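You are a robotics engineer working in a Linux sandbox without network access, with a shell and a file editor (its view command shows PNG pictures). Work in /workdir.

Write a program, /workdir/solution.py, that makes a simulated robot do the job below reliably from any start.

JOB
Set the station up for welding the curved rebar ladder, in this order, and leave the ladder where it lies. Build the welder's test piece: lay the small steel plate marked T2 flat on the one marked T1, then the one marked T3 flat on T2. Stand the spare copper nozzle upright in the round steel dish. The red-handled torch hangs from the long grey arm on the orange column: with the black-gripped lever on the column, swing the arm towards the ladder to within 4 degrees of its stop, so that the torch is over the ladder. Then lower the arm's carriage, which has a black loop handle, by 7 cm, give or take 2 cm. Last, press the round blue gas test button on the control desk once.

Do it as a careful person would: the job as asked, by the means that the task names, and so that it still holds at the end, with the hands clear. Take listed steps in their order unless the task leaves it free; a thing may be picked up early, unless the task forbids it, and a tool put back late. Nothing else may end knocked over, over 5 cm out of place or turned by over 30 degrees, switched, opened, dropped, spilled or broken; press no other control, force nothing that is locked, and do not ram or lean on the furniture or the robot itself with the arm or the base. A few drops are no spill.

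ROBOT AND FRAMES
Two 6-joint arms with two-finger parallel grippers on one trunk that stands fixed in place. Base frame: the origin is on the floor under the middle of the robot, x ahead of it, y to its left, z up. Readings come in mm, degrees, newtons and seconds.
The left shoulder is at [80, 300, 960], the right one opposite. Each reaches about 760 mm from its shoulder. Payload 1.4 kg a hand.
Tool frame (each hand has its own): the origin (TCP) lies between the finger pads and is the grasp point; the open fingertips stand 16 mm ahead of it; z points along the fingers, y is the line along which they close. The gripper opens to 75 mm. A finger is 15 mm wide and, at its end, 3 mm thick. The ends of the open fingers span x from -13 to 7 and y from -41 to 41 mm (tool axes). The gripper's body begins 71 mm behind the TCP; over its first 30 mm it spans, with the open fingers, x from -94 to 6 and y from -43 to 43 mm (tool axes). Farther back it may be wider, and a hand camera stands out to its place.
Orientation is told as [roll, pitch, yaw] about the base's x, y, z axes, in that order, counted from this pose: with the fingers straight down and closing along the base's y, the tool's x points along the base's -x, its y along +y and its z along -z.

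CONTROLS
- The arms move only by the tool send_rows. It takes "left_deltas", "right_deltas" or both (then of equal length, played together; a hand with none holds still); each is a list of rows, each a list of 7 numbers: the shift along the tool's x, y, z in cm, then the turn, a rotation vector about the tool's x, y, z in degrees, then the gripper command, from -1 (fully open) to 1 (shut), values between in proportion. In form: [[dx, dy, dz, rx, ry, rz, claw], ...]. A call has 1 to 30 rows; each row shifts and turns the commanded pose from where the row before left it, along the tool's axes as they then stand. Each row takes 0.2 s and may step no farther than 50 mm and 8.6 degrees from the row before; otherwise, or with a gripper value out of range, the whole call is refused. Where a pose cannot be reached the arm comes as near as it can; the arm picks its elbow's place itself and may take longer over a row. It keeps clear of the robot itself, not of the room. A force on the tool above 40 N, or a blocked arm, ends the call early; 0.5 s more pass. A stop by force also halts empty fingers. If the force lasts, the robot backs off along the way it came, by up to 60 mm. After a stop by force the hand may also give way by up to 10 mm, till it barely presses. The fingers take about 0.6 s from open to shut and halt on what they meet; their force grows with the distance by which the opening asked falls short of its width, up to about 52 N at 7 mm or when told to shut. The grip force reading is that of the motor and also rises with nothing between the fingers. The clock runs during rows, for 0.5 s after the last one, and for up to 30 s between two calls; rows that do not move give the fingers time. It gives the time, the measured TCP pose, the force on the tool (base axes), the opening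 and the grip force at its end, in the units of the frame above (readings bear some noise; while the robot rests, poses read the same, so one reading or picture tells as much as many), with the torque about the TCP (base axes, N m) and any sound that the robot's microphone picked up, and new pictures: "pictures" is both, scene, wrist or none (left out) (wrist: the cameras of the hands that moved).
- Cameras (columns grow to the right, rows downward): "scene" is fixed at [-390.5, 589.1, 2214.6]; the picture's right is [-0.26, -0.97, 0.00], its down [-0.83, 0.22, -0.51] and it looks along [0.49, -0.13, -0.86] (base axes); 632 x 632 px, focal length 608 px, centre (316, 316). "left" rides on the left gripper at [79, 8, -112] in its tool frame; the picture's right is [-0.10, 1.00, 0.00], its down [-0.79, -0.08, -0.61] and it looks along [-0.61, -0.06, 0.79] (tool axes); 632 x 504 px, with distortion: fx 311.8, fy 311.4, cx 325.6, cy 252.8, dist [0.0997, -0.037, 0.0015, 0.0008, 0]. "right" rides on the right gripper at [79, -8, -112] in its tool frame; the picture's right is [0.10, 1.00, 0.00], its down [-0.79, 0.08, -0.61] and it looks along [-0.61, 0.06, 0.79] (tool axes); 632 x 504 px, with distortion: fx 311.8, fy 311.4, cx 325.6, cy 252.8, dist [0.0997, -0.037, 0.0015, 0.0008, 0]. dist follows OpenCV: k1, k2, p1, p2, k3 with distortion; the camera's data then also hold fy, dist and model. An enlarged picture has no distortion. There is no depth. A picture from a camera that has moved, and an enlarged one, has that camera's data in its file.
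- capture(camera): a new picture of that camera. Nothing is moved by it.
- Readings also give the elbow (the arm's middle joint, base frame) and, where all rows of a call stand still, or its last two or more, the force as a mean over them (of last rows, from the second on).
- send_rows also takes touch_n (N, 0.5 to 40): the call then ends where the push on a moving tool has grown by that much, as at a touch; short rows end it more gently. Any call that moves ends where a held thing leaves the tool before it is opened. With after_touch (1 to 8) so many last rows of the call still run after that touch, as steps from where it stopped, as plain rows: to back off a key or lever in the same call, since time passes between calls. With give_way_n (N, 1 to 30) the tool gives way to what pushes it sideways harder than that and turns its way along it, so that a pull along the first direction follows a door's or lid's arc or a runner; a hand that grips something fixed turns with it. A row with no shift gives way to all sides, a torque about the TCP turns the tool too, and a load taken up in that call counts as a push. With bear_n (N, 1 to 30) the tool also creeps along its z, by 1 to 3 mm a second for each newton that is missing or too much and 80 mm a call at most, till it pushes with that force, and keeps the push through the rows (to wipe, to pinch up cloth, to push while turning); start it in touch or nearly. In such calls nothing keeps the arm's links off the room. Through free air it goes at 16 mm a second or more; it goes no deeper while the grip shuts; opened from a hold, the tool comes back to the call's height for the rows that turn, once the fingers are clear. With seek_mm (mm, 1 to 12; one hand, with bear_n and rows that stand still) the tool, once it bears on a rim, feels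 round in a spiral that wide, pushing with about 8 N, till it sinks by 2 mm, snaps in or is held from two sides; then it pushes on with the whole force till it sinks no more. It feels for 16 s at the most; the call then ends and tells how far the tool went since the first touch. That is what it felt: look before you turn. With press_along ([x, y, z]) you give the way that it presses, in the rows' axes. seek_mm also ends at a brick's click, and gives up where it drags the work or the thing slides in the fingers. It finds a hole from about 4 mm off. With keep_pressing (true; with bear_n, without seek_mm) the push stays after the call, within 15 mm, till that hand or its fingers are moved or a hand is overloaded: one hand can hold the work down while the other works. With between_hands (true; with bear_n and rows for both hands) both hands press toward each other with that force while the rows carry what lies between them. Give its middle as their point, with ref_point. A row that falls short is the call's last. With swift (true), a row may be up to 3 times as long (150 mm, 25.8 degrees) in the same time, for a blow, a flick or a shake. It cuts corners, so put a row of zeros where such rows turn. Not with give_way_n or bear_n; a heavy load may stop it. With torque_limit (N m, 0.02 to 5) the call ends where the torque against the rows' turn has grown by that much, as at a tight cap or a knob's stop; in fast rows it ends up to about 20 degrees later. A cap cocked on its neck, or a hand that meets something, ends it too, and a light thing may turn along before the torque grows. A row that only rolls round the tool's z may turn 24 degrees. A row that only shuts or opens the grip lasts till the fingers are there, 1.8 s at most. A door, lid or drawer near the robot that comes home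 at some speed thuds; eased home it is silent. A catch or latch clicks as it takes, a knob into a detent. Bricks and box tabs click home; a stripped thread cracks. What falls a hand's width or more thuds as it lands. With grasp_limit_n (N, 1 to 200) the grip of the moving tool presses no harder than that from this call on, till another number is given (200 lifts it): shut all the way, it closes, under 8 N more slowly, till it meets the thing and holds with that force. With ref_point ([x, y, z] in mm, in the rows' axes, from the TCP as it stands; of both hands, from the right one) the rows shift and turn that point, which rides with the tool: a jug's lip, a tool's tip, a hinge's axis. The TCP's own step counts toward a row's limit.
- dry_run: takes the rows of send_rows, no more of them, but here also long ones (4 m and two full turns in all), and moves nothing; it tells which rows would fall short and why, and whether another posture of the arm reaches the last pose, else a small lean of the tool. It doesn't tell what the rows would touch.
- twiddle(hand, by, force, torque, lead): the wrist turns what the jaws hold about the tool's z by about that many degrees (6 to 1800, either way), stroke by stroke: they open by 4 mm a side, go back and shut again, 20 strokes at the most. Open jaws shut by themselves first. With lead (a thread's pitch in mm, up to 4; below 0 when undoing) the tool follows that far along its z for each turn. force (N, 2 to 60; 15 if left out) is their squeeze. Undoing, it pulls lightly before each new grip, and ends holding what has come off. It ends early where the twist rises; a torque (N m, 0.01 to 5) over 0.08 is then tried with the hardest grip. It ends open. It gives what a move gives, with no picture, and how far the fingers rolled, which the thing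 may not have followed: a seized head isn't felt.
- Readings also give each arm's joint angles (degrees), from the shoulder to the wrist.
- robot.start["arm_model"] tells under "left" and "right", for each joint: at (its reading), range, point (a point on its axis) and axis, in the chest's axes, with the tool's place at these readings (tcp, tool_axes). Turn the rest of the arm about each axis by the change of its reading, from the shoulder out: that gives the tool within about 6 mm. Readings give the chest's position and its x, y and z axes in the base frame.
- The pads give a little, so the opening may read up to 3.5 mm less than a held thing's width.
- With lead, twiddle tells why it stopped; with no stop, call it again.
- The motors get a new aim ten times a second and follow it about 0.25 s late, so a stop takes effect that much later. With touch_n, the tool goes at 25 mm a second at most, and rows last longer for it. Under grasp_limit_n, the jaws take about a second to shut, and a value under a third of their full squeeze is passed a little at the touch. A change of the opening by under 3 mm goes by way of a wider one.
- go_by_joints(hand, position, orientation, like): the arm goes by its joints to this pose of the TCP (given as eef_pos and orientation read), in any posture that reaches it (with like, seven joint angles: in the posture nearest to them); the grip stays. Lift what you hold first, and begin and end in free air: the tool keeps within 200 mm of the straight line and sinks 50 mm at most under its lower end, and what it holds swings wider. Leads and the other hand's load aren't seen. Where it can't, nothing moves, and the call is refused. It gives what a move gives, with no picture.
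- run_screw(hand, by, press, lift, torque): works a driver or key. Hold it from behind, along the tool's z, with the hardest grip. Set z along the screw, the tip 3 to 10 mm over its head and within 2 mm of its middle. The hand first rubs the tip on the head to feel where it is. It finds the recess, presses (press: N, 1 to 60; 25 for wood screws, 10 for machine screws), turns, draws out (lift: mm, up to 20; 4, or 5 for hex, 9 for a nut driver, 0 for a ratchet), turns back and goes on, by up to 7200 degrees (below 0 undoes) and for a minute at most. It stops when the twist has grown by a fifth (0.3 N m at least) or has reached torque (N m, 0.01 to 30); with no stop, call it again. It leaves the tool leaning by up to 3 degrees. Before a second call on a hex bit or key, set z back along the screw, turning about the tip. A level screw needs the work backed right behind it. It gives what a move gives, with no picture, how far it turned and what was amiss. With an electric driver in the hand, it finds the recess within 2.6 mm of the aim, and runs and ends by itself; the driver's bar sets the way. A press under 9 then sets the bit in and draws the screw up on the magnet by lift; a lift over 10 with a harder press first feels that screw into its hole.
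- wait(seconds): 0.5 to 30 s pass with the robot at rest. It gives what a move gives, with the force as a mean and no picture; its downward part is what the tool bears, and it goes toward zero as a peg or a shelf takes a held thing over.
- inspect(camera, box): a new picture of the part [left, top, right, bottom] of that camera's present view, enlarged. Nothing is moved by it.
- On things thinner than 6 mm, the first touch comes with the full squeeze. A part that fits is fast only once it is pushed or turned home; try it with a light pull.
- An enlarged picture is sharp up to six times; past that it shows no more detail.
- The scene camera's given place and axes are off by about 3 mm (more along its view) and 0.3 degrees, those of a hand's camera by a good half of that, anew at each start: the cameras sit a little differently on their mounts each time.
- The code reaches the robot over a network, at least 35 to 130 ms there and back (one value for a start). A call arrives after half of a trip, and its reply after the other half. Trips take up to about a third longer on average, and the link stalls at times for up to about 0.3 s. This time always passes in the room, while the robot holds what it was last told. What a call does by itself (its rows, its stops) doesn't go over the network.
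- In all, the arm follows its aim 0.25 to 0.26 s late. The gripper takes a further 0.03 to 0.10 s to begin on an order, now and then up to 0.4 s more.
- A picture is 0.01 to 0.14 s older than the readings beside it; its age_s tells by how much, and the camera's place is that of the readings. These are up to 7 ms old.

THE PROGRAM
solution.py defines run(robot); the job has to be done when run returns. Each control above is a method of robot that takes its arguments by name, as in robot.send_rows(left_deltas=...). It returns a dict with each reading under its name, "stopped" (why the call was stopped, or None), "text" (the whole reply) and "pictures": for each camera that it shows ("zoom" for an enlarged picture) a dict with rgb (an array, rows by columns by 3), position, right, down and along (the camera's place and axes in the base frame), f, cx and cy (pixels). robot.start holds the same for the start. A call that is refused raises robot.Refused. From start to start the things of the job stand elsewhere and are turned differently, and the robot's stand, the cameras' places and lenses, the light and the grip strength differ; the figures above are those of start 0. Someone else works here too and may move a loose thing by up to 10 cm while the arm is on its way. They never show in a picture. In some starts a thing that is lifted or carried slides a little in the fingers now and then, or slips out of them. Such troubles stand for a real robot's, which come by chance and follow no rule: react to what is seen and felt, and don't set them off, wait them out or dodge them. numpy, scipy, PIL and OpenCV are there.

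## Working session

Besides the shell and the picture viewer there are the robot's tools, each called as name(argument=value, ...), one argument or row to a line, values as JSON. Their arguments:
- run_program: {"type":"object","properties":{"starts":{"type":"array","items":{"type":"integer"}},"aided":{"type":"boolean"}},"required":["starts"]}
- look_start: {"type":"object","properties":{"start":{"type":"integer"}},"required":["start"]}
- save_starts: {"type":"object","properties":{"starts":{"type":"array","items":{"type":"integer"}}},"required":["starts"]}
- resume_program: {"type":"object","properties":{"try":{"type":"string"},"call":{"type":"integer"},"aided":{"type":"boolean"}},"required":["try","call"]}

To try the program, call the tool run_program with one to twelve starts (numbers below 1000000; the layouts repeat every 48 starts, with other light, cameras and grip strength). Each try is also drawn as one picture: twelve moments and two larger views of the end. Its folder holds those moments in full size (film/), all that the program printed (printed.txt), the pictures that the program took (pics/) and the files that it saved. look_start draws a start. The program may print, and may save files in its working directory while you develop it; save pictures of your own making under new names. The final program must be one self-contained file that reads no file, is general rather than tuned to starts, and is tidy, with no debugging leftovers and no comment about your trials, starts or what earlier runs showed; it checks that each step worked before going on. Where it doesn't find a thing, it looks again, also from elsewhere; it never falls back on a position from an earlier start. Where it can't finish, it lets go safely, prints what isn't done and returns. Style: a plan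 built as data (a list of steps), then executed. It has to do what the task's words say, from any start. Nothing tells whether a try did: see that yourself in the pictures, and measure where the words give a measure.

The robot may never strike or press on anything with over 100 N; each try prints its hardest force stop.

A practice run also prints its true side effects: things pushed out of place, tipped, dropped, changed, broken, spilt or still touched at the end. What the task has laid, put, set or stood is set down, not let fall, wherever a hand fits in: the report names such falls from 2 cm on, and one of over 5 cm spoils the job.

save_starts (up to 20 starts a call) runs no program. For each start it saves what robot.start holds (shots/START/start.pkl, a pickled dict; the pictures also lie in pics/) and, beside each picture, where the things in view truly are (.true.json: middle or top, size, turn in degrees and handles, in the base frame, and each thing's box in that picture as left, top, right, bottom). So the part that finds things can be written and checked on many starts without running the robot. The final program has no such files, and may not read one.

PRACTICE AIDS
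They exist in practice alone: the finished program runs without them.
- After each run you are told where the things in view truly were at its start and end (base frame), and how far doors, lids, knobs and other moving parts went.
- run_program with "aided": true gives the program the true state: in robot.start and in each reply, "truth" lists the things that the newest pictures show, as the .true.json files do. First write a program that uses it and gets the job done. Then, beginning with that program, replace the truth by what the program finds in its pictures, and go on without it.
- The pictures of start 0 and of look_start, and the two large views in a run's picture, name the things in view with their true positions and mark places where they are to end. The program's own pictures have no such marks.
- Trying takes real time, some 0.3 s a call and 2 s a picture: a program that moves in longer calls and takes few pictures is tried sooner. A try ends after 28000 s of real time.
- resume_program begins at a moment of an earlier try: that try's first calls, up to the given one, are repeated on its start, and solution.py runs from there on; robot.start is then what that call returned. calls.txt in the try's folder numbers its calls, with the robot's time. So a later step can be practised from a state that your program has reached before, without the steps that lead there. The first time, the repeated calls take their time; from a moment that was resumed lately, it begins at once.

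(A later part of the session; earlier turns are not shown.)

```bash
cd /workdir && ls && cat src/i_controls.py
```

```text
__pycache__
build.sh
cal.py
cal2.py
clean_v2.py
core.py
dev.py
dev_head.py
dev_trace.py
devlog.py
e1.py
e10.py
e2.py
e3.py
e4.py
e5.py
e6.py
e7.py
e8.py
e9.py
ed.py
fallback_solution.py
kin.py
lg.sh
lint.py
mk.sh
mont.py
o1.txt
o2.txt
pics
reach.py
runs
sg.sh
shots
solution.py
src
src_v1
src_v2
st.py
start0
sv.py
t1.py
t10.py
t11.py
t12.py
t13.py
t14.py
t15.py
t16.py
t17.py
t18.py
t19.py
t2.py
t20.py
t21.py
t22.py
t23.py
t24.py
t25.py
t26.py
t27.py
t28.py
t29.py
t3.py
t30.py
t31.py
t32.py
t33.py
t34.py
t35.py
t36.py
t37.py
t38.py
t39.py
t4.py
t40.py
t41.py
t42.py
t43.py
t5.py
t6.py
t7.py
t8.py
t9.py
tab.py
v
views006.pkl


# ---------------------------------------------------------------- the lever, the carriage and the button

BAR_APPROACH, SWING_LEEWAY = 55.0, 3.0


def lever_frame(station, boom):
    """The middle of the lever's grip, x along it."""
    return boom_frame(station, boom.swing, LEVER_Z) @ flat(0, -np.mean(LEVER_GRIP), 0, -90)


def handle_frame(station, boom):
    """The middle of the loop handle's bar, x along it."""
    return boom_frame(station, boom.swing, boom.handle_z) @ shift(y=-HANDLE_OUT)


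def dark_bar(view, frames, half, radius):
    """For each frame: how clearly a dark bar lies along its x, from 0 to 1."""
    axis = apply(frames, line((-half, 0, 0), (half, 0, 0), 9))
    aside = np.cross(frames[:, None, :3, 0], axis - view.eye)
    aside /= length(aside)[..., None]
    image = np.log(balanced(view).max(2) + 0.1)
    left, inner_left, inner_right, right = (view.sample(image, axis + aside * radius * part)
                                            for part in (-1.45, -0.6, 0.6, 1.45))
    contrast = sum(np.tanh(step / 0.5) for step in (left - inner_left, right - inner_right)) / 2
    dark = view.sees(axis) & (inner_left + inner_right < 2 * np.log(0.6))
    return (contrast * dark).mean(-1) * dark.mean(-1) ** 2


def peak_of(values, scores):
    """The value in the middle of the scores' peak, or None if there is no clear one."""
    scores = ndimage.gaussian_filter1d(scores, 2)
    top = np.maximum(scores - 0.8 * scores.max(), 0)
    if scores.max() < 0.45 or ndimage.label(top)[1] > 1:
        return None
    return np.average(values, weights=top)


def read_swing(station, view):
    swings = np.arange(SWING_RANGE[0] - 6, SWING_RANGE[1] + 6, 0.25)
    return peak_of(swings, dark_bar(view, lever_frame(station, Boom(swings, 0)), 36, LEVER_RADIUS))


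def read_handle(station, view, swing):
    heights = np.arange(HANDLE_RANGE[0] - 20, HANDLE_RANGE[1] + 20)
    return peak_of(heights, dark_bar(view, handle_frame(station, Boom(swing, heights)), 50, HANDLE_RADIUS))


def plan_bar_grip(cell, arm, name, frame_at, booms):
    """The best grip (tool in the bar's frame) for taking a bar through these states."""
    spin, tilt, flip, along = grid(range(0, 360, 15), range(-75, 76, 15), (0, 180), (-25, 0, 25))
    grips = shift(along) @ turn('x', spin) @ turn('y', tilt) @ turn('z', flip) @ shift(z=4)
    frames = np.array([frame_at(cell.station, boom) for boom in booms])
    slack = arm.slack(arm.joints_for(frames[:, None] @ grips)).min(0)
    keep = slack > 2
    if not keep.any():
        raise Trouble(f'the {name} is out of reach')
    grips, clear = grips[keep], 40
    for frame, boom in ((frames[0], booms[0]), (frames[-1], booms[-1])):
        around = cell.surroundings(arm, alone=True, boom=boom)
        q = arm.joints_for(frame @ grips @ shift(z=[0, -25, -BAR_APPROACH])[:, None])
        clear = np.minimum(clear, around.clearance(q, FULL_OPENING, touching=[name]).min(0))
    pull = place_of(inverse(frames[0]) @ frames[1])
    by_friction = 1 - abs(grips[:, :3, 1] @ pull) / length(pull)
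    cost = 10 * by_friction + abs(tilt[keep]) / 6 + abs(along[keep]) / 8 - clear - np.minimum(slack[keep], 12)
    if clear.max() < 8:
        raise Trouble(f'there is no room for the hand at the {name}')
    return grips[np.where(clear >= 8, cost, np.inf).argmin()]


def agreed(readings, within, what):
    """The mean of the first two readings that agree; failing that, the median of all there are."""
    earlier = []
    for reading in readings:
        if reading is not None:
            for other in earlier:
                if np.linalg.norm(reading - other) < within:
                    return (reading + other) / 2
            earlier.append(reading)
    if not earlier:
        raise Trouble(f'{what} is nowhere to be seen')
    return np.median(earlier, 0)


def arm_for_controls(cell):
    """The arm on the column's side, with open fingers and freshly located on the desk."""
    arm = cell.arm_near(place_of(cell.station))
    arm.set_opening(FULL_OPENING)
    for point in apply(cell.station, DESK_TILES[::-1]):
        for _ in cell.views_of(arm, point, 30, 200):
            if arm.calibrated:
                break
    return arm


def see_boom(cell, arm):
    """The torch arm's swing and height as the hand's camera sees them."""
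    station = cell.station
    lever = place_of(lever_frame(station, cell.boom or Boom(np.mean(SWING_RANGE), 0)))
    swing = agreed((read_swing(station, view) for view in cell.views_of(arm, lever, 30, 180)), 3, 'the lever')
    handle = place_of(handle_frame(station, Boom(swing, np.mean(HANDLE_RANGE))))
    heights = (read_handle(station, view, swing) for view in cell.views_of(arm, handle, 100, 180))
    return Boom(swing, agreed(heights, 12, 'the handle'))


def grip_bar(cell, arm, name, frame_at, booms, radius):
    """Close the hand on a bar that is to go through these states; returns the tool in the bar's frame."""
    grip = plan_bar_grip(cell, arm, name, frame_at, booms)
    tool = frame_at(cell.station, booms[0]) @ grip
    cell.go(arm, arm.joints_for(tool @ shift(z=-BAR_APPROACH)))
    arm.settle(4)
    arm.glide(tool)
    arm.settle(3)
    arm.set_opening(0)
    if abs(arm.opening - 2 * radius) > 7:
        raise Trouble(f'the fingers did not get the {name}')
    arm.relax()
    return grip


def leave_bar(arm):
    arm.relax()
    arm.set_opening(FULL_OPENING)
    arm.glide(arm.true_pose() @ shift(z=-BAR_APPROACH))


def swing_boom(cell):
    """Lead the lever until it rests lightly against its stop."""
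    arm, station = arm_for_controls(cell), cell.station
    start = cell.boom = see_boom(cell, arm)
    booms = [start._replace(swing=swing) for swing in np.linspace(start.swing, -8, 5)]
    grip = grip_bar(cell, arm, 'lever', lever_frame, booms, LEVER_RADIUS)
    cell.boom, aim, felt = None, start.swing, [start.swing] * 2
    while felt[-1] > SWING_LEEWAY or felt[-3 % len(felt)] - felt[-1] > 0.7 or felt[-1] - aim < 6:
        if felt[-1] - aim > 16:
            raise Trouble('the lever does not give way')
        aim -= 3 if felt[-1] > 6 else 1.5
        arm.glide(lever_frame(station, start._replace(swing=aim)) @ grip, pace=6)
        x, y, _ = place_of(inverse(boom_frame(station, 0)) @ arm.true_pose() @ inverse(grip))
        felt.append(np.degrees(np.arctan2(x, -y)))
    cell.boom = start._replace(swing=0.0)
    leave_bar(arm)
    seen = see_boom(cell, arm)
    cell.boom = seen._replace(swing=max((seen.swing + felt[-1]) / 2, 0))
    cell.handle_start = cell.handle_start or seen.handle_z


def is_swung(cell):
    return cell.handle_start is not None and cell.boom is not None and cell.boom.swing < SWING_LEEWAY


def check_handle(cell, arm):
    """Blend the height at which the handle was last felt with the one at which it is seen."""
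    felt, seen = cell.boom.handle_z, see_boom(cell, arm).handle_z
    cell.boom = cell.boom._replace(handle_z=seen if abs(seen - felt) > 25 else (seen + felt) / 2)
    cell.handle_unseen = False


def lower_carriage(cell, drop):
    """Pull the carriage by its handle until it has come down by `drop`."""
    arm = cell.arm_near(place_of(cell.station))
    if cell.handle_unseen:
        check_handle(cell, arm)
        return

    def moved(by):
        return start._replace(handle_z=start.handle_z + by)

    start = cell.boom
    way = cell.handle_start - drop - start.handle_z
    booms = [moved(by) for by in np.linspace(0, way + 40 * np.sign(way), 5)]
    grip = grip_bar(cell, arm, 'handle', handle_frame, booms, HANDLE_RADIUS)
    top, aim, gone, cell.handle_unseen = arm.true_pose()[2, 3], 0, 0, True
    while (way - gone) * np.sign(way) > 0:
        if abs(aim - gone) > 150:
            raise Trouble('the carriage does not give way')
        aim += np.sign(way) * (15 if abs(way - gone) > 25 else 8)
        try:
            arm.glide(handle_frame(cell.station, moved(aim)) @ grip, pace=6)
        finally:
            gone = arm.true_pose()[2, 3] - top
            cell.boom = moved(gone)
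    leave_bar(arm)
    check_handle(cell, arm)


def is_lowered(cell, drop):
    return is_swung(cell) and not cell.handle_unseen and abs(cell.handle_start - drop - cell.boom.handle_z) < 12


def find_button(view, near):
    """The middle of the round blue button's top, if the view shows one near this place."""
    points = patch_of_table(near, 50, BUTTON_Z - 4, 1)
    parts, count = ndimage.label(view.sample(colour_maps(view)['blue'], points) > 0.4)
    for part in range(1, count + 1):
        blob = points[parts == part]
        middle = blob.mean(0)
        if 350 < len(blob) < 1300 and length(blob - middle).max() < 25 and length(middle - near) < 30:
            return np.r_[middle[:2], BUTTON_Z]
    return None


def press_button(cell):
    """Push the button down with shut fingers until it clicks, and let it rise."""
    near = apply(cell.station, [GAS_BUTTON])[0]
    arm = cell.arm_near(near)
    top = agreed((find_button(view, near) for view in cell.views_of(arm, near, 30, 90)), 5, 'the blue button')
    arm.set_opening(0)
    aims = pointing_at(arm, top, (0, 10, 20, 30, 40))
    tools = aims.pose @ inverse(SHUT_TIP)
    q = arm.joints_for(shift(z=[0, 50])[:, None] @ tools)
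    clear, slack = cell.surroundings(arm).clearance(q).min(0), arm.slack(q).min(0)
    tool = tools[np.argmax(np.minimum(clear, 12) * 3 + np.minimum(slack, 15) - aims.lean / 4 - abs(aims.yaw) / 20)]
    cell.go(arm, arm.joints_for(shift(z=40) @ tool))
    arm.glide(shift(z=15) @ tool)
    arm.settle(1.5)
    for depth in range(-6, 40, 3):
        arm.glide(shift(z=-depth) @ tool, pace=3)
        if arm.clicked:
            cell.pressed = True
            arm.glide(shift(z=-depth - 14) @ tool, pace=3)
        if cell.pressed or arm.true_pose()[2, 3] > tool[2, 3] - depth + 25:
            break
    arm.glide(shift(z=50) @ tool)


def is_pressed(cell):
    return cell.pressed
```

```bash
cd /workdir && cat src/c_arm.py && cat src/j_plan.py
```

```text
# ---------------------------------------------------------------- the arms

UPPER_ARM, FOREARM, STRAIGHT_ELBOW, WRIST, HAND, CRANK = 264.0, 252.24, 13.76, 73.9, 166.6, 44.0
JOINT_LOW = np.array([-148, -88, STRAIGHT_ELBOW + 4, -88, 2, -118.0])
JOINT_HIGH = np.array([173, 118, 175, 88, 178, 118.0])
FRICTION = np.array([0.12, 0.42, 0.32, 0.25, 0.25, 0.22])
FULL_OPENING = 75.0
FINGERTIP, SHUT_TIP = shift(7, 0, 16), shift(1, 0, 16)
FOLDED = np.array([(0, 85, 70, 90, 0), (-35, 105, 75, 90, 0), (-25, 60, 80, 90, 0)], float)

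# What the readings leave out, as standard deviations: six joint offsets, three sags
# and the arm's base pose. Play in the joints changes with every move.
DOUBT = np.r_[0.8, 1.5, 2, 3, 2.5, 2, 1.2, 1.2, 0.8, 15, 15, 10, 0.4, 0.4, 0.4]
PLAY = np.r_[0.07, 0.07, 0.1, 0.12, 0.12, 0.12, 0, 0, 0, 0.4, 0.4, 0.4, 0, 0, 0]


def finger_points(side, opening):
    """Points on the outline of one finger, in the tool frame."""
    levels = [(16, -5, 3), (7, -13, 4), (-4, -22, 6), (-18, -34, 10), (-34, -52, 17), (-50, -94, 25)]
    return np.array([(x, side * (opening / 2 + y), z) for z, back, thickness in levels
                     for x in (7, (7 + back) / 2, back) for y in (0, thickness)])


def finger_outline(opening):
    """The fingers' edges as the hand's camera sees them."""
    corners = np.array([(7, 11.4, -25), (7, 5.9, -10), (7, 4, 3), (7, 0.9, 16),
                        (7, 0, 16), (-3, 0, 16), (-33, 0, -24)])
    paths = [((corners + (0, opening / 2, 0)) * (1, side, 1))[::side] for side in (-1, 1)]
    return [sample for path in paths for a, b in zip(path, path[1:]) for sample in stretch(a, b, True)]


def hand_spheres(opening):
    """Spheres (x, y, z, radius) that outline the hand, in the tool frame."""
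    fingers = [(*point, 0) for side in (-1, 1) for point in finger_points(side, opening)]
    rail = max(opening / 2 + 17, 36)
    rails = [(x, y, -64, 10) for x in (-2, -44, -86) for y in (-rail, 0, rail)]
    camera = [(x, y, z, 5) for x, z in ((84, -108), (94, -122), (66, -140)) for y in (-26, 26)] + [(72, 0, -122, 18)]
    return np.array(fingers + rails + [(-44, 0, -100, 38), (-44, 0, -135, 33), (40, 0, -116, 9)] + camera)


class Arm:
    """One arm: its kinematics, an estimate of where it truly is, and its moves."""

    def __init__(self, robot, side):
        self.robot, self.side, self.sign = robot, side, 1 if side == 'left' else -1
        chest = robot.start['chest position']
        self.base = shift(chest[0] + 60, chest[1] + 300 * self.sign, chest[2])
        self.error, self.doubt = np.zeros(len(DOUBT)), np.diag(DOUBT ** 2)
        self.calibrated = self.camera_aligned = self.clicked = False
        self.grip = -1.0
        self.note(robot.start)
        self.mount = inverse(self.read_pose) @ View.stated_pose(robot.start['pictures'][side])
        self.restart()

    def note(self, reply):
        def reading(name):
            return np.array(reply[f'{self.side}_{name}'], float)

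        self.reading = dict(position=reading('eef_pos').tolist(), orientation=reading('orientation').tolist(),
                            like=reading('joint angles').tolist())
        roll, pitch, yaw = reading('orientation')
        self.read_pose = flat(*reading('eef_pos'), yaw) @ turn('y', pitch) @ turn('x', roll) @ turn('y', 180)
        self.joints = np.delete(reading('joint angles'), 2)
        self.opening = float(reading('grip_width'))

    def links(self, q):
        """Frames of the shoulder, elbow, wrist, hand and TCP for joint angles (..., 6)."""
        shoulder = self.base @ turn('z', -self.sign * q[..., 0]) @ shift(20) @ turn('y', q[..., 1])
        elbow = shoulder @ shift(z=UPPER_ARM) @ turn('y', q[..., 2] - STRAIGHT_ELBOW)
        wrist = elbow @ shift(z=FOREARM) @ turn('y', q[..., 3] + STRAIGHT_ELBOW)
        hand = wrist @ shift(z=WRIST) @ turn('x', self.sign * (90 - q[..., 4]))
        return shoulder, elbow, wrist, hand, hand @ turn('z', -self.sign * q[..., 5]) @ shift(CRANK, 0, HAND)

    def solve(self, pose):
        """Joint angles of the ideal arm for TCP poses; the elbow bends back a degree for each mm out of reach."""
        hand = inverse(self.base) @ pose @ shift(-CRANK, 0, -HAND)
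        azimuth = np.degrees(np.arctan2(hand[..., 1, 3], hand[..., 0, 3]))
        hand = shift(-20) @ turn('z', -azimuth) @ hand
        pitch = np.degrees(np.arctan2(hand[..., 0, 2], hand[..., 2, 2])) % 360
        sideways = np.degrees(np.arcsin(np.clip(-hand[..., 1, 2], -1, 1)))
        roll = yaw_of(turn('x', -sideways) @ turn('y', -pitch) @ hand)
        x = hand[..., 0, 3] - WRIST * np.sin(np.radians(pitch))
        z = hand[..., 2, 3] - WRIST * np.cos(np.radians(pitch))
        cosine = (x * x + z * z - UPPER_ARM ** 2 - FOREARM ** 2) / (2 * UPPER_ARM * FOREARM)
        bend = np.arccos(np.clip(cosine, -1, 1)) - np.radians(np.maximum(np.hypot(x, z) - UPPER_ARM - FOREARM, 0))
        lean = np.degrees(np.arctan2(x, z) - np.arctan2(FOREARM * np.sin(bend), UPPER_ARM + FOREARM * np.cos(bend)))
        elbow = np.degrees(bend) + STRAIGHT_ELBOW
        return np.stack([-self.sign * azimuth, lean, elbow, pitch - lean - elbow,
                         90 - self.sign * sideways, -self.sign * roll], -1)

    @staticmethod
    def offsets(q, error):
        """True minus read joint angles: constant offsets and the sag under the links' weight."""
        upper, fore, hand = np.moveaxis(np.sin(np.radians(np.cumsum(q[..., 1:4], -1))), -1, 0)
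        none = np.zeros_like(upper)
        levers = [none, 0.55 * upper + 0.35 * fore + 0.1 * hand, 0.7 * fore + 0.3 * hand, hand, none, none]
        return error[:6] + np.stack(levers, -1) * np.r_[0, error[6:9], 0, 0]

    def drift(self, error):
        """How the true base lies against the stated one."""
        return self.base @ from_vector(error[9:]) @ inverse(self.base)

    def true_links(self, q, error=None):
        error = self.error if error is None else error
        drift = self.drift(error)
        return [drift @ link for link in self.links(q + self.offsets(q, error))]

    def true_pose(self, error=None):
        return self.true_links(self.joints, error)[-1] @ inverse(self.links(self.joints)[-1]) @ self.read_pose

    def camera_pose(self, error=None):
        return self.true_pose(error) @ self.mount

    def joints_for(self, pose):
        """Readings at which the TCP truly has these poses."""
        true = self.solve(inverse(self.drift(self.error)) @ pose)
        return true - self.offsets(true - self.offsets(true, self.error), self.error)

    def slack(self, q):
        """Degrees left to the nearest joint limit or to the stretched elbow; negative out of reach."""
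        true_bend = (q + self.offsets(q, self.error))[..., 2] - JOINT_LOW[2]
        return np.minimum(np.minimum(q - JOINT_LOW, JOINT_HIGH - q).min(-1), true_bend)

    def spheres(self, q, opening, load=np.zeros((0, 3))):
        """Centres (..., n, 3) and radii (n) of spheres that outline the arm, its hand and its load."""
        shoulder, elbow, wrist, hand, tool = self.true_links(q)
        parts = [(tool, np.r_[hand_spheres(opening), np.c_[load, np.zeros(len(load))]]),
                 (hand, line((0, 0, 0, 40), (-70, 0, 0, 38), 3)),
                 (wrist, np.array([(0, 0, 0, 46)])), (elbow, line((0, 0, 0, 50), (0, 0, 200, 40), 5)),
                 (shoulder, line((0, 0, 150, 42), (0, 0, 210, 42), 2))]
        return (np.concatenate([apply(frame, balls[:, :3]) for frame, balls in parts], -2),
                np.concatenate([balls[:, 3] for _, balls in parts]))

    def learn(self, misfit, doubt):
        """The error estimate and its covariance after one picture; misfit(camera pose) is in pixels."""
        weight = np.linalg.cholesky(np.linalg.inv(doubt)).T

        def residuals(error):
            off = misfit(self.camera_pose(error))
            return np.r_[off / (1 + off * off) ** 0.25, weight @ (error - self.error)]

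        fit = least_squares(residuals, self.error, x_scale=DOUBT, max_nfev=25)
        return fit.x, np.linalg.inv(fit.jac.T @ fit.jac)

    def correct(self, offset):
        """Take the hand to lie this much off where it was thought to be."""
        self.error[9:12] += offset
        self.doubt[9:12, 9:12] += np.outer(offset, offset)

    def view(self):
        """A new picture from the hand's camera, with the hand itself masked out."""
        view = View(self.robot.capture(camera=self.side)['pictures'][self.side], self.mount)
        if not self.camera_aligned and self.opening > 60:
            outline = finger_outline(self.opening)
            fit = fit_outline(view, lambda *_: outline, np.eye(4), motions(x=20, y=20, z=20), (5, 2, 1))
            if fit.support > 0.75:
                self.mount, self.camera_aligned = inverse(fit.pose) @ self.mount, True
        body = np.column_stack(grid(np.linspace(-94, 6, 5), np.linspace(-66, 66, 7), (-54, -75)))
        view.pose = self.mount
        view = view.without([finger_points(-1, self.opening), finger_points(1, self.opening), body], 6)
        view.pose, view.valid[:, :8] = self.camera_pose(), 0
        return view

    def send(self, aims, pace, rest=0):
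        """Drive through joint aims at `pace` mm a row, leading each joint by its friction."""
        rows = []
        for aim in aims:
            self.aim, self.lead = aim, np.clip(self.lead + 3 * (aim - self.aim), -FRICTION, FRICTION)
            led = np.clip(aim + self.trim + self.lead, JOINT_LOW + 0.3, JOINT_HIGH - 0.3)
            for count in range(1, 100):
                poses = np.r_[[self.command], self.links(line(self.led, led, count + 1)[1:])[-1]]
                steps = np.array([to_vector(step) for step in inverse(poses[:-1]) @ poses[1:]])
                if length(steps[:, :3]).max() <= pace and length(steps[:, 3:]).max() <= min(8, pace / 3 + 2):
                    break
            rows += np.c_[steps[:, :3] / 10, steps[:, 3:], np.full(count, self.grip)].tolist()
            self.led, self.command = led, poses[-1]
        rows += [[0, 0, 0, 0, 0, 0, self.grip]] * rest
        self.clicked = False
        for first in range(0, len(rows), 30):
            reply = self.robot.send_rows(**{f'{self.side}_deltas': rows[first:first + 30]})
            self.note(reply)
            self.clicked |= 'click' in reply['text']
            if reply['stopped'] or 'out of reach' in reply['text']:
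                self.restart()
                if reply['stopped'] or len(aims):
                    raise Trouble(f'the {self.side} arm was stopped: {reply["stopped"] or "out of reach"}')

    def restart(self):
        """Make the present reading the commanded pose."""
        self.aim, self.led, self.command = self.joints, self.joints, self.read_pose
        self.trim, self.lead = np.zeros(6), np.zeros(6)
        with contextlib.suppress(self.robot.Refused):
            self.note(self.robot.go_by_joints(hand=self.side, **self.reading))

    def relax(self):
        """Stop pushing: aim at where the arm has got to."""
        self.send([self.joints], 12)

    def aimed_pose(self):
        return self.true_links(self.aim)[-1]

    def set_opening(self, opening):
        self.grip = float(np.clip(1 - 2 * opening / FULL_OPENING, -1, 1))
        self.send([], 0, rest=2)

    def glide(self, *poses, pace=12):
        """Move the TCP along straight lines through true poses."""
        way = [pose for ends in zip((self.aimed_pose(),) + poses, poses) for pose in between(*ends, pace)]
        aims = self.joints_for(np.array(way))
        overreach = np.clip(JOINT_LOW[2] - aims[:, 2:3], 0, 12)
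        aims += overreach * (0, -0.5, 1, -0.5, 0, 0)
        if self.slack(aims).min() < -4:
            raise Trouble(f'the {self.side} hand cannot reach along its way')
        self.send(aims, pace * 1.3 + 8)

    def settle(self, within):
        """Trim the aim until the TCP truly rests where it is aimed; trim that does not help is taken back."""
        weights, tried = np.array([1, 1, 1, 3, 3, 3]), []
        for attempt in range(8):
            off = to_vector(inverse(self.true_pose()) @ self.aimed_pose())
            if length(off[:3]) < within and length(off[3:]) < within:
                return
            tried.append((length(off * weights) + 0.8 * attempt, self.trim))
            nudges = inverse(self.links(self.joints)[-1]) @ self.links(self.joints + np.eye(6))[-1]
            jacobian = np.array([to_vector(nudge) * weights for nudge in nudges]).T
            miss = lsq_linear(np.r_[jacobian, 1.5 * np.eye(6)], np.r_[off * weights, np.zeros(6)],
                              (JOINT_LOW - self.led, JOINT_HIGH - self.led)).x
            self.trim = np.clip(self.trim + 0.7 * miss, -6, 6) if attempt < 7 else min(tried, key=lambda t: t[0])[1]
            self.lead = np.clip(self.lead + 2 * 0.7 ** attempt * miss, -FRICTION, FRICTION)
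            self.send([self.aim], 25)

    def lower(self, pose):
        """Glide down to a pose and settle there; False if something holds the hand up."""
        self.glide(pose, pace=8)
        self.settle(1.5)
        return self.true_pose()[2, 3] < pose[2, 3] + 4.5


def between(start, end, pace):
    """Poses along the straight way from start (left out) to end."""
    swing = to_vector(inverse(start) @ end)[3:]
    way = place_of(end) - place_of(start)
    count = int(max(length(way) / pace, length(swing) / (pace / 4 + 0.5))) + 1
    return [shift(*way * part) @ start @ from_vector(np.r_[0, 0, 0, swing * part])
            for part in np.arange(1, count + 1) / count]


def pivot(angle):
    """A turn about the line between the finger pads, in the tool frame."""
    return shift(z=10) @ turn('y', angle) @ shift(z=-10)


def tool_pose(yaw, lean, roll=0.0):
    """Fingers down, leaning `lean` towards `yaw`, with the fingertips' lower corner at the origin."""
    return turn('z', yaw) @ turn('y', 180 - lean) @ turn('z', roll) @ inverse(FINGERTIP)


# ---------------------------------------------------------------- the job

Step = namedtuple('Step', 'words act holds arguments')
PLAN = [
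    Step('lay plate T2 on T1', put_on, is_on, ('T2', 'T1')),
    Step('lay plate T3 on T2', put_on, is_on, ('T3', 'T2')),
    Step('stand the nozzle in the dish', put_on, is_on, ('nozzle', 'dish')),
    Step('swing the torch arm to its stop', swing_boom, is_swung, ()),
    Step('lower the carriage', lower_carriage, is_lowered, (70,)),
    Step('press the gas test button', press_button, is_pressed, ()),
]
ATTEMPTS = 12


def draw_back(cell, arm):
    """Take the hand out the way it came in, and upwards where there is room; it lets go of what it touches."""
    arm.relax()
    if arm.opening > 10:
        arm.set_opening(max(arm.opening + 20, 60))
    back = arm.true_pose() @ shift(z=-BAR_APPROACH)
    ways = np.stack(np.broadcast_arrays(shift(z=[5, 20, 30, 0]) @ arm.true_pose(), shift(z=[50, 50, 25, 0]) @ back), 1)
    clear = cell.surroundings(arm, without=cell.unseen).clearance(arm.joints_for(ways))
    if clear.min(1).max() > -20:
        arm.glide(*ways[np.minimum(clear, (5, 25)).sum(1).argmax()])
    arm.set_opening(FULL_OPENING)


def put_back(cell):
    """Set the load down where it was taken from."""
    put_aside(cell, best_goal(cell, cell.places[cell.load.name][None], np.zeros(1)))


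def let_down(cell):
    """Set the load down just as it hangs."""
    arm, name, held, _ = cell.load
    pose = arm.true_pose() @ held
    lowest = apply(arm.true_pose(), cell.load_points(arm))[:, 2].min()
    let_go(cell, shift(z=cell.floor_under(name, pose) - lowest) @ pose)
    cell.dropped.add(name)


def recover(cell):
    """Set down what is still held and bring the hands into free air."""
    for way_out in (put_aside, put_back, let_down):
        if cell.load and cell.load.arm.opening > 10:
            with contextlib.suppress(*SETBACKS):
                way_out(cell)
    if cell.load:
        arm, name, held, _ = cell.load
        pose = arm.true_pose() @ held
        cell.places[name], cell.load = flat(*place_of(pose)[:2], cell.floor_under(name, pose), yaw_of(pose)), None
        cell.dropped.add(name)
    for arm in cell.arms:
        if arm not in cell.parked:
            draw_back(cell, arm)


def open_steps(cell):
    return [step for step in PLAN if not step.holds(cell, *step.arguments)]


def execute(cell):
    """Work at the first step that does not hold until all hold or one has had its attempts."""
    attempts, troubled = dict.fromkeys(PLAN, 0), False
    while open_steps(cell) and attempts[open_steps(cell)[0]] < ATTEMPTS:
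        step = open_steps(cell)[0]
        attempts[step] += 1
        try:
            if troubled:
                recover(cell)
            step.act(cell, *step.arguments)
            troubled = False
        except (*SETBACKS, cell.robot.Refused) as trouble:
            print(f'{step.words}: {trouble}')
            troubled = True
    if troubled:
        recover(cell)


def run(robot):
    cell = Cell(robot)
    try:
        cell.find_station()
        cell.survey()
        execute(cell)
        for arm in cell.arms:
            cell.park(arm)
    except (*SETBACKS, robot.Refused) as trouble:
        print(trouble)
    for step in open_steps(cell):
        print('not done:', step.words)
```

```bash
cd /workdir && cat t39.py e10.py mk.sh dev_trace.py; ls runs | tail -20; cat runs/036_start39/log.txt | tail -70
```

```text
import re,sys,glob,numpy as np
for run in sorted(glob.glob('runs/02[3-9]*')+glob.glob('runs/03*')):
    try: t=open(run+'/log.txt').read()
    except: continue
    i=t.find('\nlower_carriage')
    if i<0: continue
    t=t[i:]; g=re.search(r'\} grip_bar -> (<.*?>)',t)
    if not g: continue
    t2=t[g.end():t.find('see_boom',g.end())]
    lag=[float(m) for m in re.findall(r'pace=6\) -> None off\[\S+,\S+,(\S+)\]',t2)]
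    F=np.array([[float(x) for x in m] for m in re.findall(r'F=\[(\S+), (\S+), (\S+)\]',t2)])
    pos=re.search(r'pos=(\[.*?\])',t2)[1]
    print(run[5:],g[1],pos,'lag',max(lag),'F',F[np.argmax(np.linalg.norm(F,axis=1))],len(lag))
ws=[]
for run in sorted(glob.glob('runs/02[3-9]*')+glob.glob('runs/03*')):
    try: t=open(run+'/log.txt').read()
    except: continue
    for m in re.finditer(r' pick\( (\w+) Move\(\d+ \w+ open=(\S+)[^\n]*\{\n(.*?)(\} pick|RAISED)',t,re.S):
        w=re.search(r'w=(\S+) g=[45]\d\.',m[3])
        if w: ws.append((m[1][0],float(m[2])>70,float(w[1])))
for k in set(w[:2] for w in ws): print(k,sorted(w[2] for w in ws if w[:2]==k))
import traceback
def run(robot):
    core.PLAN[:] = core.PLAN[3:]
    core.ATTEMPTS = 4
    robot = dev_trace.attach(robot, dev_trace.NAMES)
    try:
        core.run(robot)
    except Exception as e:
        robot.say(traceback.format_exc()); print('CRASH', repr(e), traceback.extract_tb(e.__traceback__)[-1][1:3])
    finally:
        dev_trace.dump(robot)
#!/bin/bash
# mk.sh file: development build
cd /workdir; cat src/[a-y]_*.py > core.py; cat dev_head.py "$@" > solution.py; python3 -c "import core"; python3 lint.py core.py; python3 lint.py solution.py
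"""Wraps functions of core so that a try leaves a trace and its views."""
import core, pickle, time, functools, traceback, os, cv2
import numpy as np
from devlog import Log
def brief(x):
    if isinstance(x, core.Arm): return x.side
    if isinstance(x, core.View): return f'view{getattr(x,"no","")}'
    if isinstance(x, (core.Cell, core.Surface)): return ''
    if isinstance(x, core.Move): return f'Move({x.cost:.0f} {x.arm.side} open={x.opening} lean={np.degrees(np.arccos(-x.tool[2,2])):.0f} at={core.place_of(x.tool@core.FINGERTIP).round().tolist()} spot={brief(x.spot)})'
    if isinstance(x, core.Load): return f'Load({x.name} {brief(core.to_vector(x.held))})'
    if isinstance(x, core.Fit): return f'Fit({brief(x.pose)} sup={x.support:.2f} shown={x.shown:.2f})'
    if isinstance(x, np.ndarray):
        if x.shape == (4, 4):
            tilt = np.degrees(np.arccos(np.clip(x[2, 2], -1, 1)))
            return '<%.1f %.1f %.1f y%.0f t%.1f>' % (*x[:3, 3], core.yaw_of(x), tilt)
        return str(x.round(1).tolist()).replace(' ', '') if x.size < 8 else f'arr{x.shape}'
    if isinstance(x, (list, tuple, set)): return '[' + ' '.join(brief(y) for y in list(x)[:8]) + ']'
    if isinstance(x, float): return f'{x:.2f}'
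    if callable(x): return getattr(x, '__name__', 'f')
    return str(x)
def attach(robot, names):
    robot = Log(robot); depth = [0]; os.makedirs('views', exist_ok=True); robot.views = []
    def wrap(owner, name):
        fn = getattr(owner, name, None)
        if fn is None: return
        @functools.wraps(fn)
        def w(*a, **k):
            head = ' ' * depth[0] + f"{name}({' '.join(brief(x) for x in a)} {' '.join(f'{p}={brief(v)}' for p, v in k.items())})"
            n, t = robot.n, time.process_time(); big = name in BIG
            if big: robot.say(head + ' {')
            depth[0] += 1
            try: r = fn(*a, **k)
            except Exception as e:
                robot.say(head, 'RAISED', repr(e)); raise
            finally: depth[0] -= 1
            if isinstance(r, core.View) and not hasattr(r, 'no'):
                r.no = robot.n; robot.views.append((r, robot.last.get('truth')))
            extra = ''
            if name == 'settle': extra = brief(core.to_vector(core.inverse(a[0].aimed_pose()) @ a[0].true_pose())) + f' calls={robot.n - n}'
            if name == 'glide': extra = 'off' + brief(core.place_of(a[0].true_pose()) - core.place_of(a[0].aimed_pose()))
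            if name == 'check_hold': extra = brief(a[0].load)
            if name == 'take_note': extra = ' '.join(f'{k}{brief(a[0].places[k])}' for k in r)
            dt = time.process_time() - t
            robot.say((' ' * depth[0] + '} ' + name) if big else head, '->', brief(r), extra, f'[{dt:.0f}s]' if dt > 2 else '')
            return r
        setattr(owner, name, w)
    for n in names:
        o, _, f = n.rpartition('.')
        wrap(getattr(core, o) if o else core, f)
    core.PLAN[:] = [s._replace(act=getattr(core, s.act.__name__)) for s in core.PLAN]
    robot.joints = []; send = core.Arm.send
    def send2(arm, aims, pace, rest=0):
        try: send(arm, aims, pace, rest)
        finally: robot.joints.append((robot.n, arm.side, arm.led.copy(), arm.aim.copy(), arm.joints.copy(), arm.opening, arm.grip, len(aims), pace))
    core.Arm.send = send2
    fo = core.fit_outline
    def fit_outline(view, outline, pose, free, spans):
        r = fo(view, outline, pose, free, spans)
        if len(spans) >= 4: robot.say(' ' * depth[0], 'fit', brief(view), brief(pose), '->', brief(r), 'moved', brief(core.to_vector(core.inverse(pose) @ r.pose))); view.fits = getattr(view, 'fits', []) + [(np.array(outline(r.pose, view)), pose, r.pose)]
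        return r
    core.fit_outline = fit_outline
    return robot
BIG = {'put_on', 'deliver', 'put_aside', 'see_boom', 'grip_bar', 'pick', 'carry', 'set_down', 'find', 'survey', 'push', 'swing_boom', 'lower_carriage', 'press_button', 'stack', 'stand_nozzle', 'recover', 'work_bar', 'right_nozzle'}
NAMES = list(BIG - {'find', 'survey'}) + ['Cell.find', 'Cell.survey', 'Cell.take_note', 'Cell.enlarged', 'Cell.park', 'Cell.view', 'Arm.view', 'Arm.settle', 'Arm.glide', 'Surface.locate', 'plan_move', 'best_goal', 'check_hold', 'read_swing', 'read_handle', 'find_button', 'plan_push', 'home_in', 'let_down']
def dump(robot, cell=None):
    pickle.dump(robot.joints, open('joints.pkl', 'wb'))
    for v, truth in robot.views:
        ok, png = cv2.imencode('.png', v.rgb); d = dict(v.__dict__); d['rgb'] = png; d['valid'] = np.packbits(v.valid); d['truth'] = truth; d.pop('grey', None)
        pickle.dump(d, open(f'views/{v.no}.pkl', 'wb'))
def load(path):
    d = pickle.load(open(path, 'rb')); v = core.View.__new__(core.View); d['rgb'] = cv2.imdecode(d['rgb'], 1)
    d['valid'] = np.unpackbits(d['valid'])[:d['rgb'].shape[0] * d['rgb'].shape[1]].reshape(d['rgb'].shape[:2]); v.__dict__.update(d); v.grey = np.log(core.blur(v.rgb.mean(2) + 12, 0.8)); return v
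032_start30
032_start31
032_start32
032_start33
032_start34
032_start35
033_start102
033_start103
033_start105
033_start96
033_start99
034_start102
034_start103
035_start36
035_start37
035_start38
035_start39
035_start40
035_start41
036_start39
   view(left ) -> view125  
   locate( left view125 ) -> True  
  view( left ) -> view125  
  read_swing(<909.2 321.0 0.0 y-45 t0.0> view125 ) -> -0.38  
  park( right ) -> None  
#126 t=263.9 left rows=30 pos=[565.1, 237.5, 1205.3] F=[0.9, -1.7, 0.3] w=74.7 g=0.1 stop=None  left joints allow a turn about the tool's z of: [90.0, -140.0] | stops so far: 1, the hardest at 40 N
#127 t=266.1 left rows=8 pos=[565.0, 235.1, 1215.3] F=[1.6, -0.3, -0.1] w=74.7 g=0.1 stop=None  left joints allow a turn about the tool's z of: [110.0, -110.0] | stops so far: 1, the hardest at 40 N
#128 capture {'camera': 'left'}
   view(left ) -> view128  
   locate( left view128 ) -> False  
   locate( left view128 ) -> False  
  view( left ) -> view128  
  read_handle(<909.2 321.0 0.0 y-45 t0.0> view128 -0.51 ) -> 1181.68  
#129 t=273.2 left rows=30 pos=[545.4, 86.7, 1187.5] F=[0.9, -0.2, 1.0] w=74.7 g=0.1 stop=None  left joints allow a turn about the tool's z of: [100.0, -130.0] | stops so far: 1, the hardest at 40 N
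#130 capture {'camera': 'left'}
   view(left ) -> view130  
   locate( left view130 ) -> False  
   locate( left view130 ) -> False  
  view( left ) -> view130  
  read_handle(<909.2 321.0 0.0 y-45 t0.0> view130 -0.51 ) -> 1179.59  
 } see_boom -> [-0.51 1180.64]  [2s]
} lower_carriage -> None  [2s]
press_button( ) {
 park( right ) -> None  
#131 t=280.4 left rows=30 pos=[610.4, 247.6, 1047.5] F=[4.8, -1.5, 0.3] w=74.7 g=0.0 stop=None  left joints allow a turn about the tool's z of: [180.0, -60.0] | stops so far: 1, the hardest at 40 N
#132 t=284.2 left rows=16 pos=[523.0, 314.2, 1005.8] F=[3.7, -0.4, -0.2] w=74.7 g=0.0 stop=None  left joints allow a turn about the tool's z of: [220.0, -20.0] | stops so far: 1, the hardest at 40 N
#133 capture {'camera': 'left'}
  view(left ) -> view133  
  locate( left view133 ) -> False  
  locate( left view133 ) -> True  
 view( left ) -> view133  
 find_button(view133 [564.2,335.6,935.0] ) -> [564.3,336.7,935.0]  
#134 t=289.4 left rows=19 pos=[499.0, 264.1, 1054.7] F=[4.4, -1.0, 3.6] w=74.7 g=0.2 stop=None  left joints allow a turn about the tool's z of: [170.0, -70.0] | stops so far: 1, the hardest at 40 N
#135 capture {'camera': 'left'}
  view(left ) -> view135  
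  locate( left view135 ) -> False  
  locate( left view135 ) -> True  
 view( left ) -> view135  
 find_button(view135 [564.2,335.6,935.0] ) -> [563.6,335.8,935.0]  
#136 t=291.9 left rows=2 pos=[498.2, 265.0, 1054.7] F=[-0.9, 1.4, -0.5] w=0.3 g=41.2 stop=None  left joints allow a turn about the tool's z of: [170.0, -70.0] | stops so far: 1, the hardest at 40 N
#137 t=296.5 left rows=20 pos=[551.6, 319.9, 985.8] F=[-2.0, -1.4, 0.9] w=0.3 g=41.3 stop=None  left joints allow a turn about the tool's z of: [120.0, -120.0] | stops so far: 1, the hardest at 40 N
#138 t=297.7 left rows=3 pos=[552.2, 319.9, 955.1] F=[1.2, -1.1, 0.7] w=0.3 g=42.0 stop=None  left joints allow a turn about the tool's z of: [120.0, -120.0] | stops so far: 1, the hardest at 40 N
 glide(left <556.8 335.7 964.4 y-176 t150.0> ) -> None off[-2.0,-0.1,-7.2] 
#139 t=298.5 left rows=1 pos=[553.6, 318.4, 959.2] F=[-1.2, 0.6, -2.6] w=0.3 g=41.3 stop=None  left joints allow a turn about the tool's z of: [120.0, -120.0] | stops so far: 1, the hardest at 40 N
#140 t=299.3 left rows=1 pos=[554.8, 320.0, 962.2] F=[-0.9, -0.1, -1.9] w=0.3 g=42.2 stop=None  left joints allow a turn about the tool's z of: [120.0, -120.0] | stops so far: 1, the hardest at 40 N
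 settle(left 1.50 ) -> None [-0.5,-0.1,0.3,-0.1,-0.3,-0.1] calls=2 
#141 t=300.7 left rows=4 pos=[554.3, 320.5, 955.0] F=[6.0, -0.6, 2.3] w=0.3 g=41.4 stop=None  left joints allow a turn about the tool's z of: [120.0, -120.0] | stops so far: 1, the hardest at 40 N
 glide(left <556.8 335.7 955.4 y-176 t150.0> pace=3) -> None off[0.0,0.5,1.9] 
#142 t=301.7 left rows=2 pos=[554.2, 320.8, 952.7] F=[5.2, 0.1, 2.1] w=0.3 g=42.0 stop=None  left joints allow a turn about the tool's z of: [120.0, -120.0] | stops so far: 1, the hardest at 40 N
 glide(left <556.8 335.7 952.4 y-176 t150.0> pace=3) -> None off[-0.1,0.8,2.6] 
#143 t=302.7 left rows=2 pos=[554.7, 320.8, 951.0] F=[3.2, 0.2, 1.6] w=0.3 g=41.9 stop=None  left joints allow a turn about the tool's z of: [120.0, -120.0] | stops so far: 1, the hardest at 40 N
 glide(left <556.8 335.7 949.4 y-176 t150.0> pace=3) -> None off[0.5,0.8,3.9] 
#144 t=303.7 left rows=2 pos=[555.4, 320.3, 948.5] F=[9.4, -0.5, 2.6] w=0.3 g=41.9 stop=None  left joints allow a turn about the tool's z of: [120.0, -120.0] | stops so far: 1, the hardest at 40 N
 glide(left <556.8 335.7 946.4 y-176 t150.0> pace=3) -> None off[1.1,0.3,4.4] 
#145 t=304.7 left rows=2 pos=[555.3, 320.6, 948.1] F=[6.1, -0.6, 2.3] w=0.3 g=41.8 stop=None  left joints allow a turn about the tool's z of: [120.0, -120.0] | stops so far: 1, the hardest at 40 N
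 glide(left <556.8 335.7 943.4 y-176 t150.0> pace=3) -> None off[1.0,0.6,7.0] 
#146 t=305.7 left rows=2 pos=[555.5, 320.7, 945.9] F=[6.1, -1.7, 3.0] w=0.3 g=41.6 stop=None  left joints allow a turn about the tool's z of: [120.0, -120.0] | stops so far: 1, the hardest at 40 N
 glide(left <556.8 335.7 940.4 y-176 t150.0> pace=3) -> None off[1.2,0.7,7.9] 
#147 t=306.7 left rows=2 pos=[555.4, 319.3, 945.1] F=[2.2, 0.2, 4.5] w=0.3 g=41.5 stop=None  left joints allow a turn about the tool's z of: [120.0, -120.0] | stops so far: 1, the hardest at 40 N
 glide(left <556.8 335.7 937.4 y-176 t150.0> pace=3) -> None off[1.1,-0.7,10.1] 
#148 t=307.7 left rows=2 pos=[555.2, 320.1, 943.7] F=[4.4, -0.9, 5.3] w=0.3 g=41.8 stop=None  left joints allow a turn about the tool's z of: [120.0, -120.0] | heard: click | stops so far: 1, the hardest at 40 N
 glide(left <556.8 335.7 934.4 y-176 t150.0> pace=3) -> None off[0.9,0.1,11.7] 
#149 t=309.4 left rows=5 pos=[555.5, 320.1, 941.6] F=[2.0, 0.2, 10.4] w=0.3 g=41.5 stop=None  left joints allow a turn about the tool's z of: [120.0, -120.0] | stops so far: 1, the hardest at 40 N
 glide(left <556.8 335.7 920.4 y-176 t150.0> pace=3) -> None off[1.1,0.1,23.7] 
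#150 t=311.4 left rows=7 pos=[552.7, 320.7, 1001.1] F=[-11.4, -1.4, -5.8] w=0.3 g=41.5 stop=None  left joints allow a turn about the tool's z of: [120.0, -120.0] | stops so far: 1, the hardest at 40 N
 glide(left <556.8 335.7 999.4 y-176 t150.0> ) -> None off[-1.5,0.6,4.0] 
} press_button -> None  
#151 t=317.8 left rows=29 pos=[197.5, 415.5, 1098.8] F=[3.1, -0.9, 2.9] w=0.3 g=41.0 stop=None  left joints allow a turn about the tool's z of: [140.0, -140.0] | stops so far: 1, the hardest at 40 N
park( left ) -> None  
park( right ) -> None  
```

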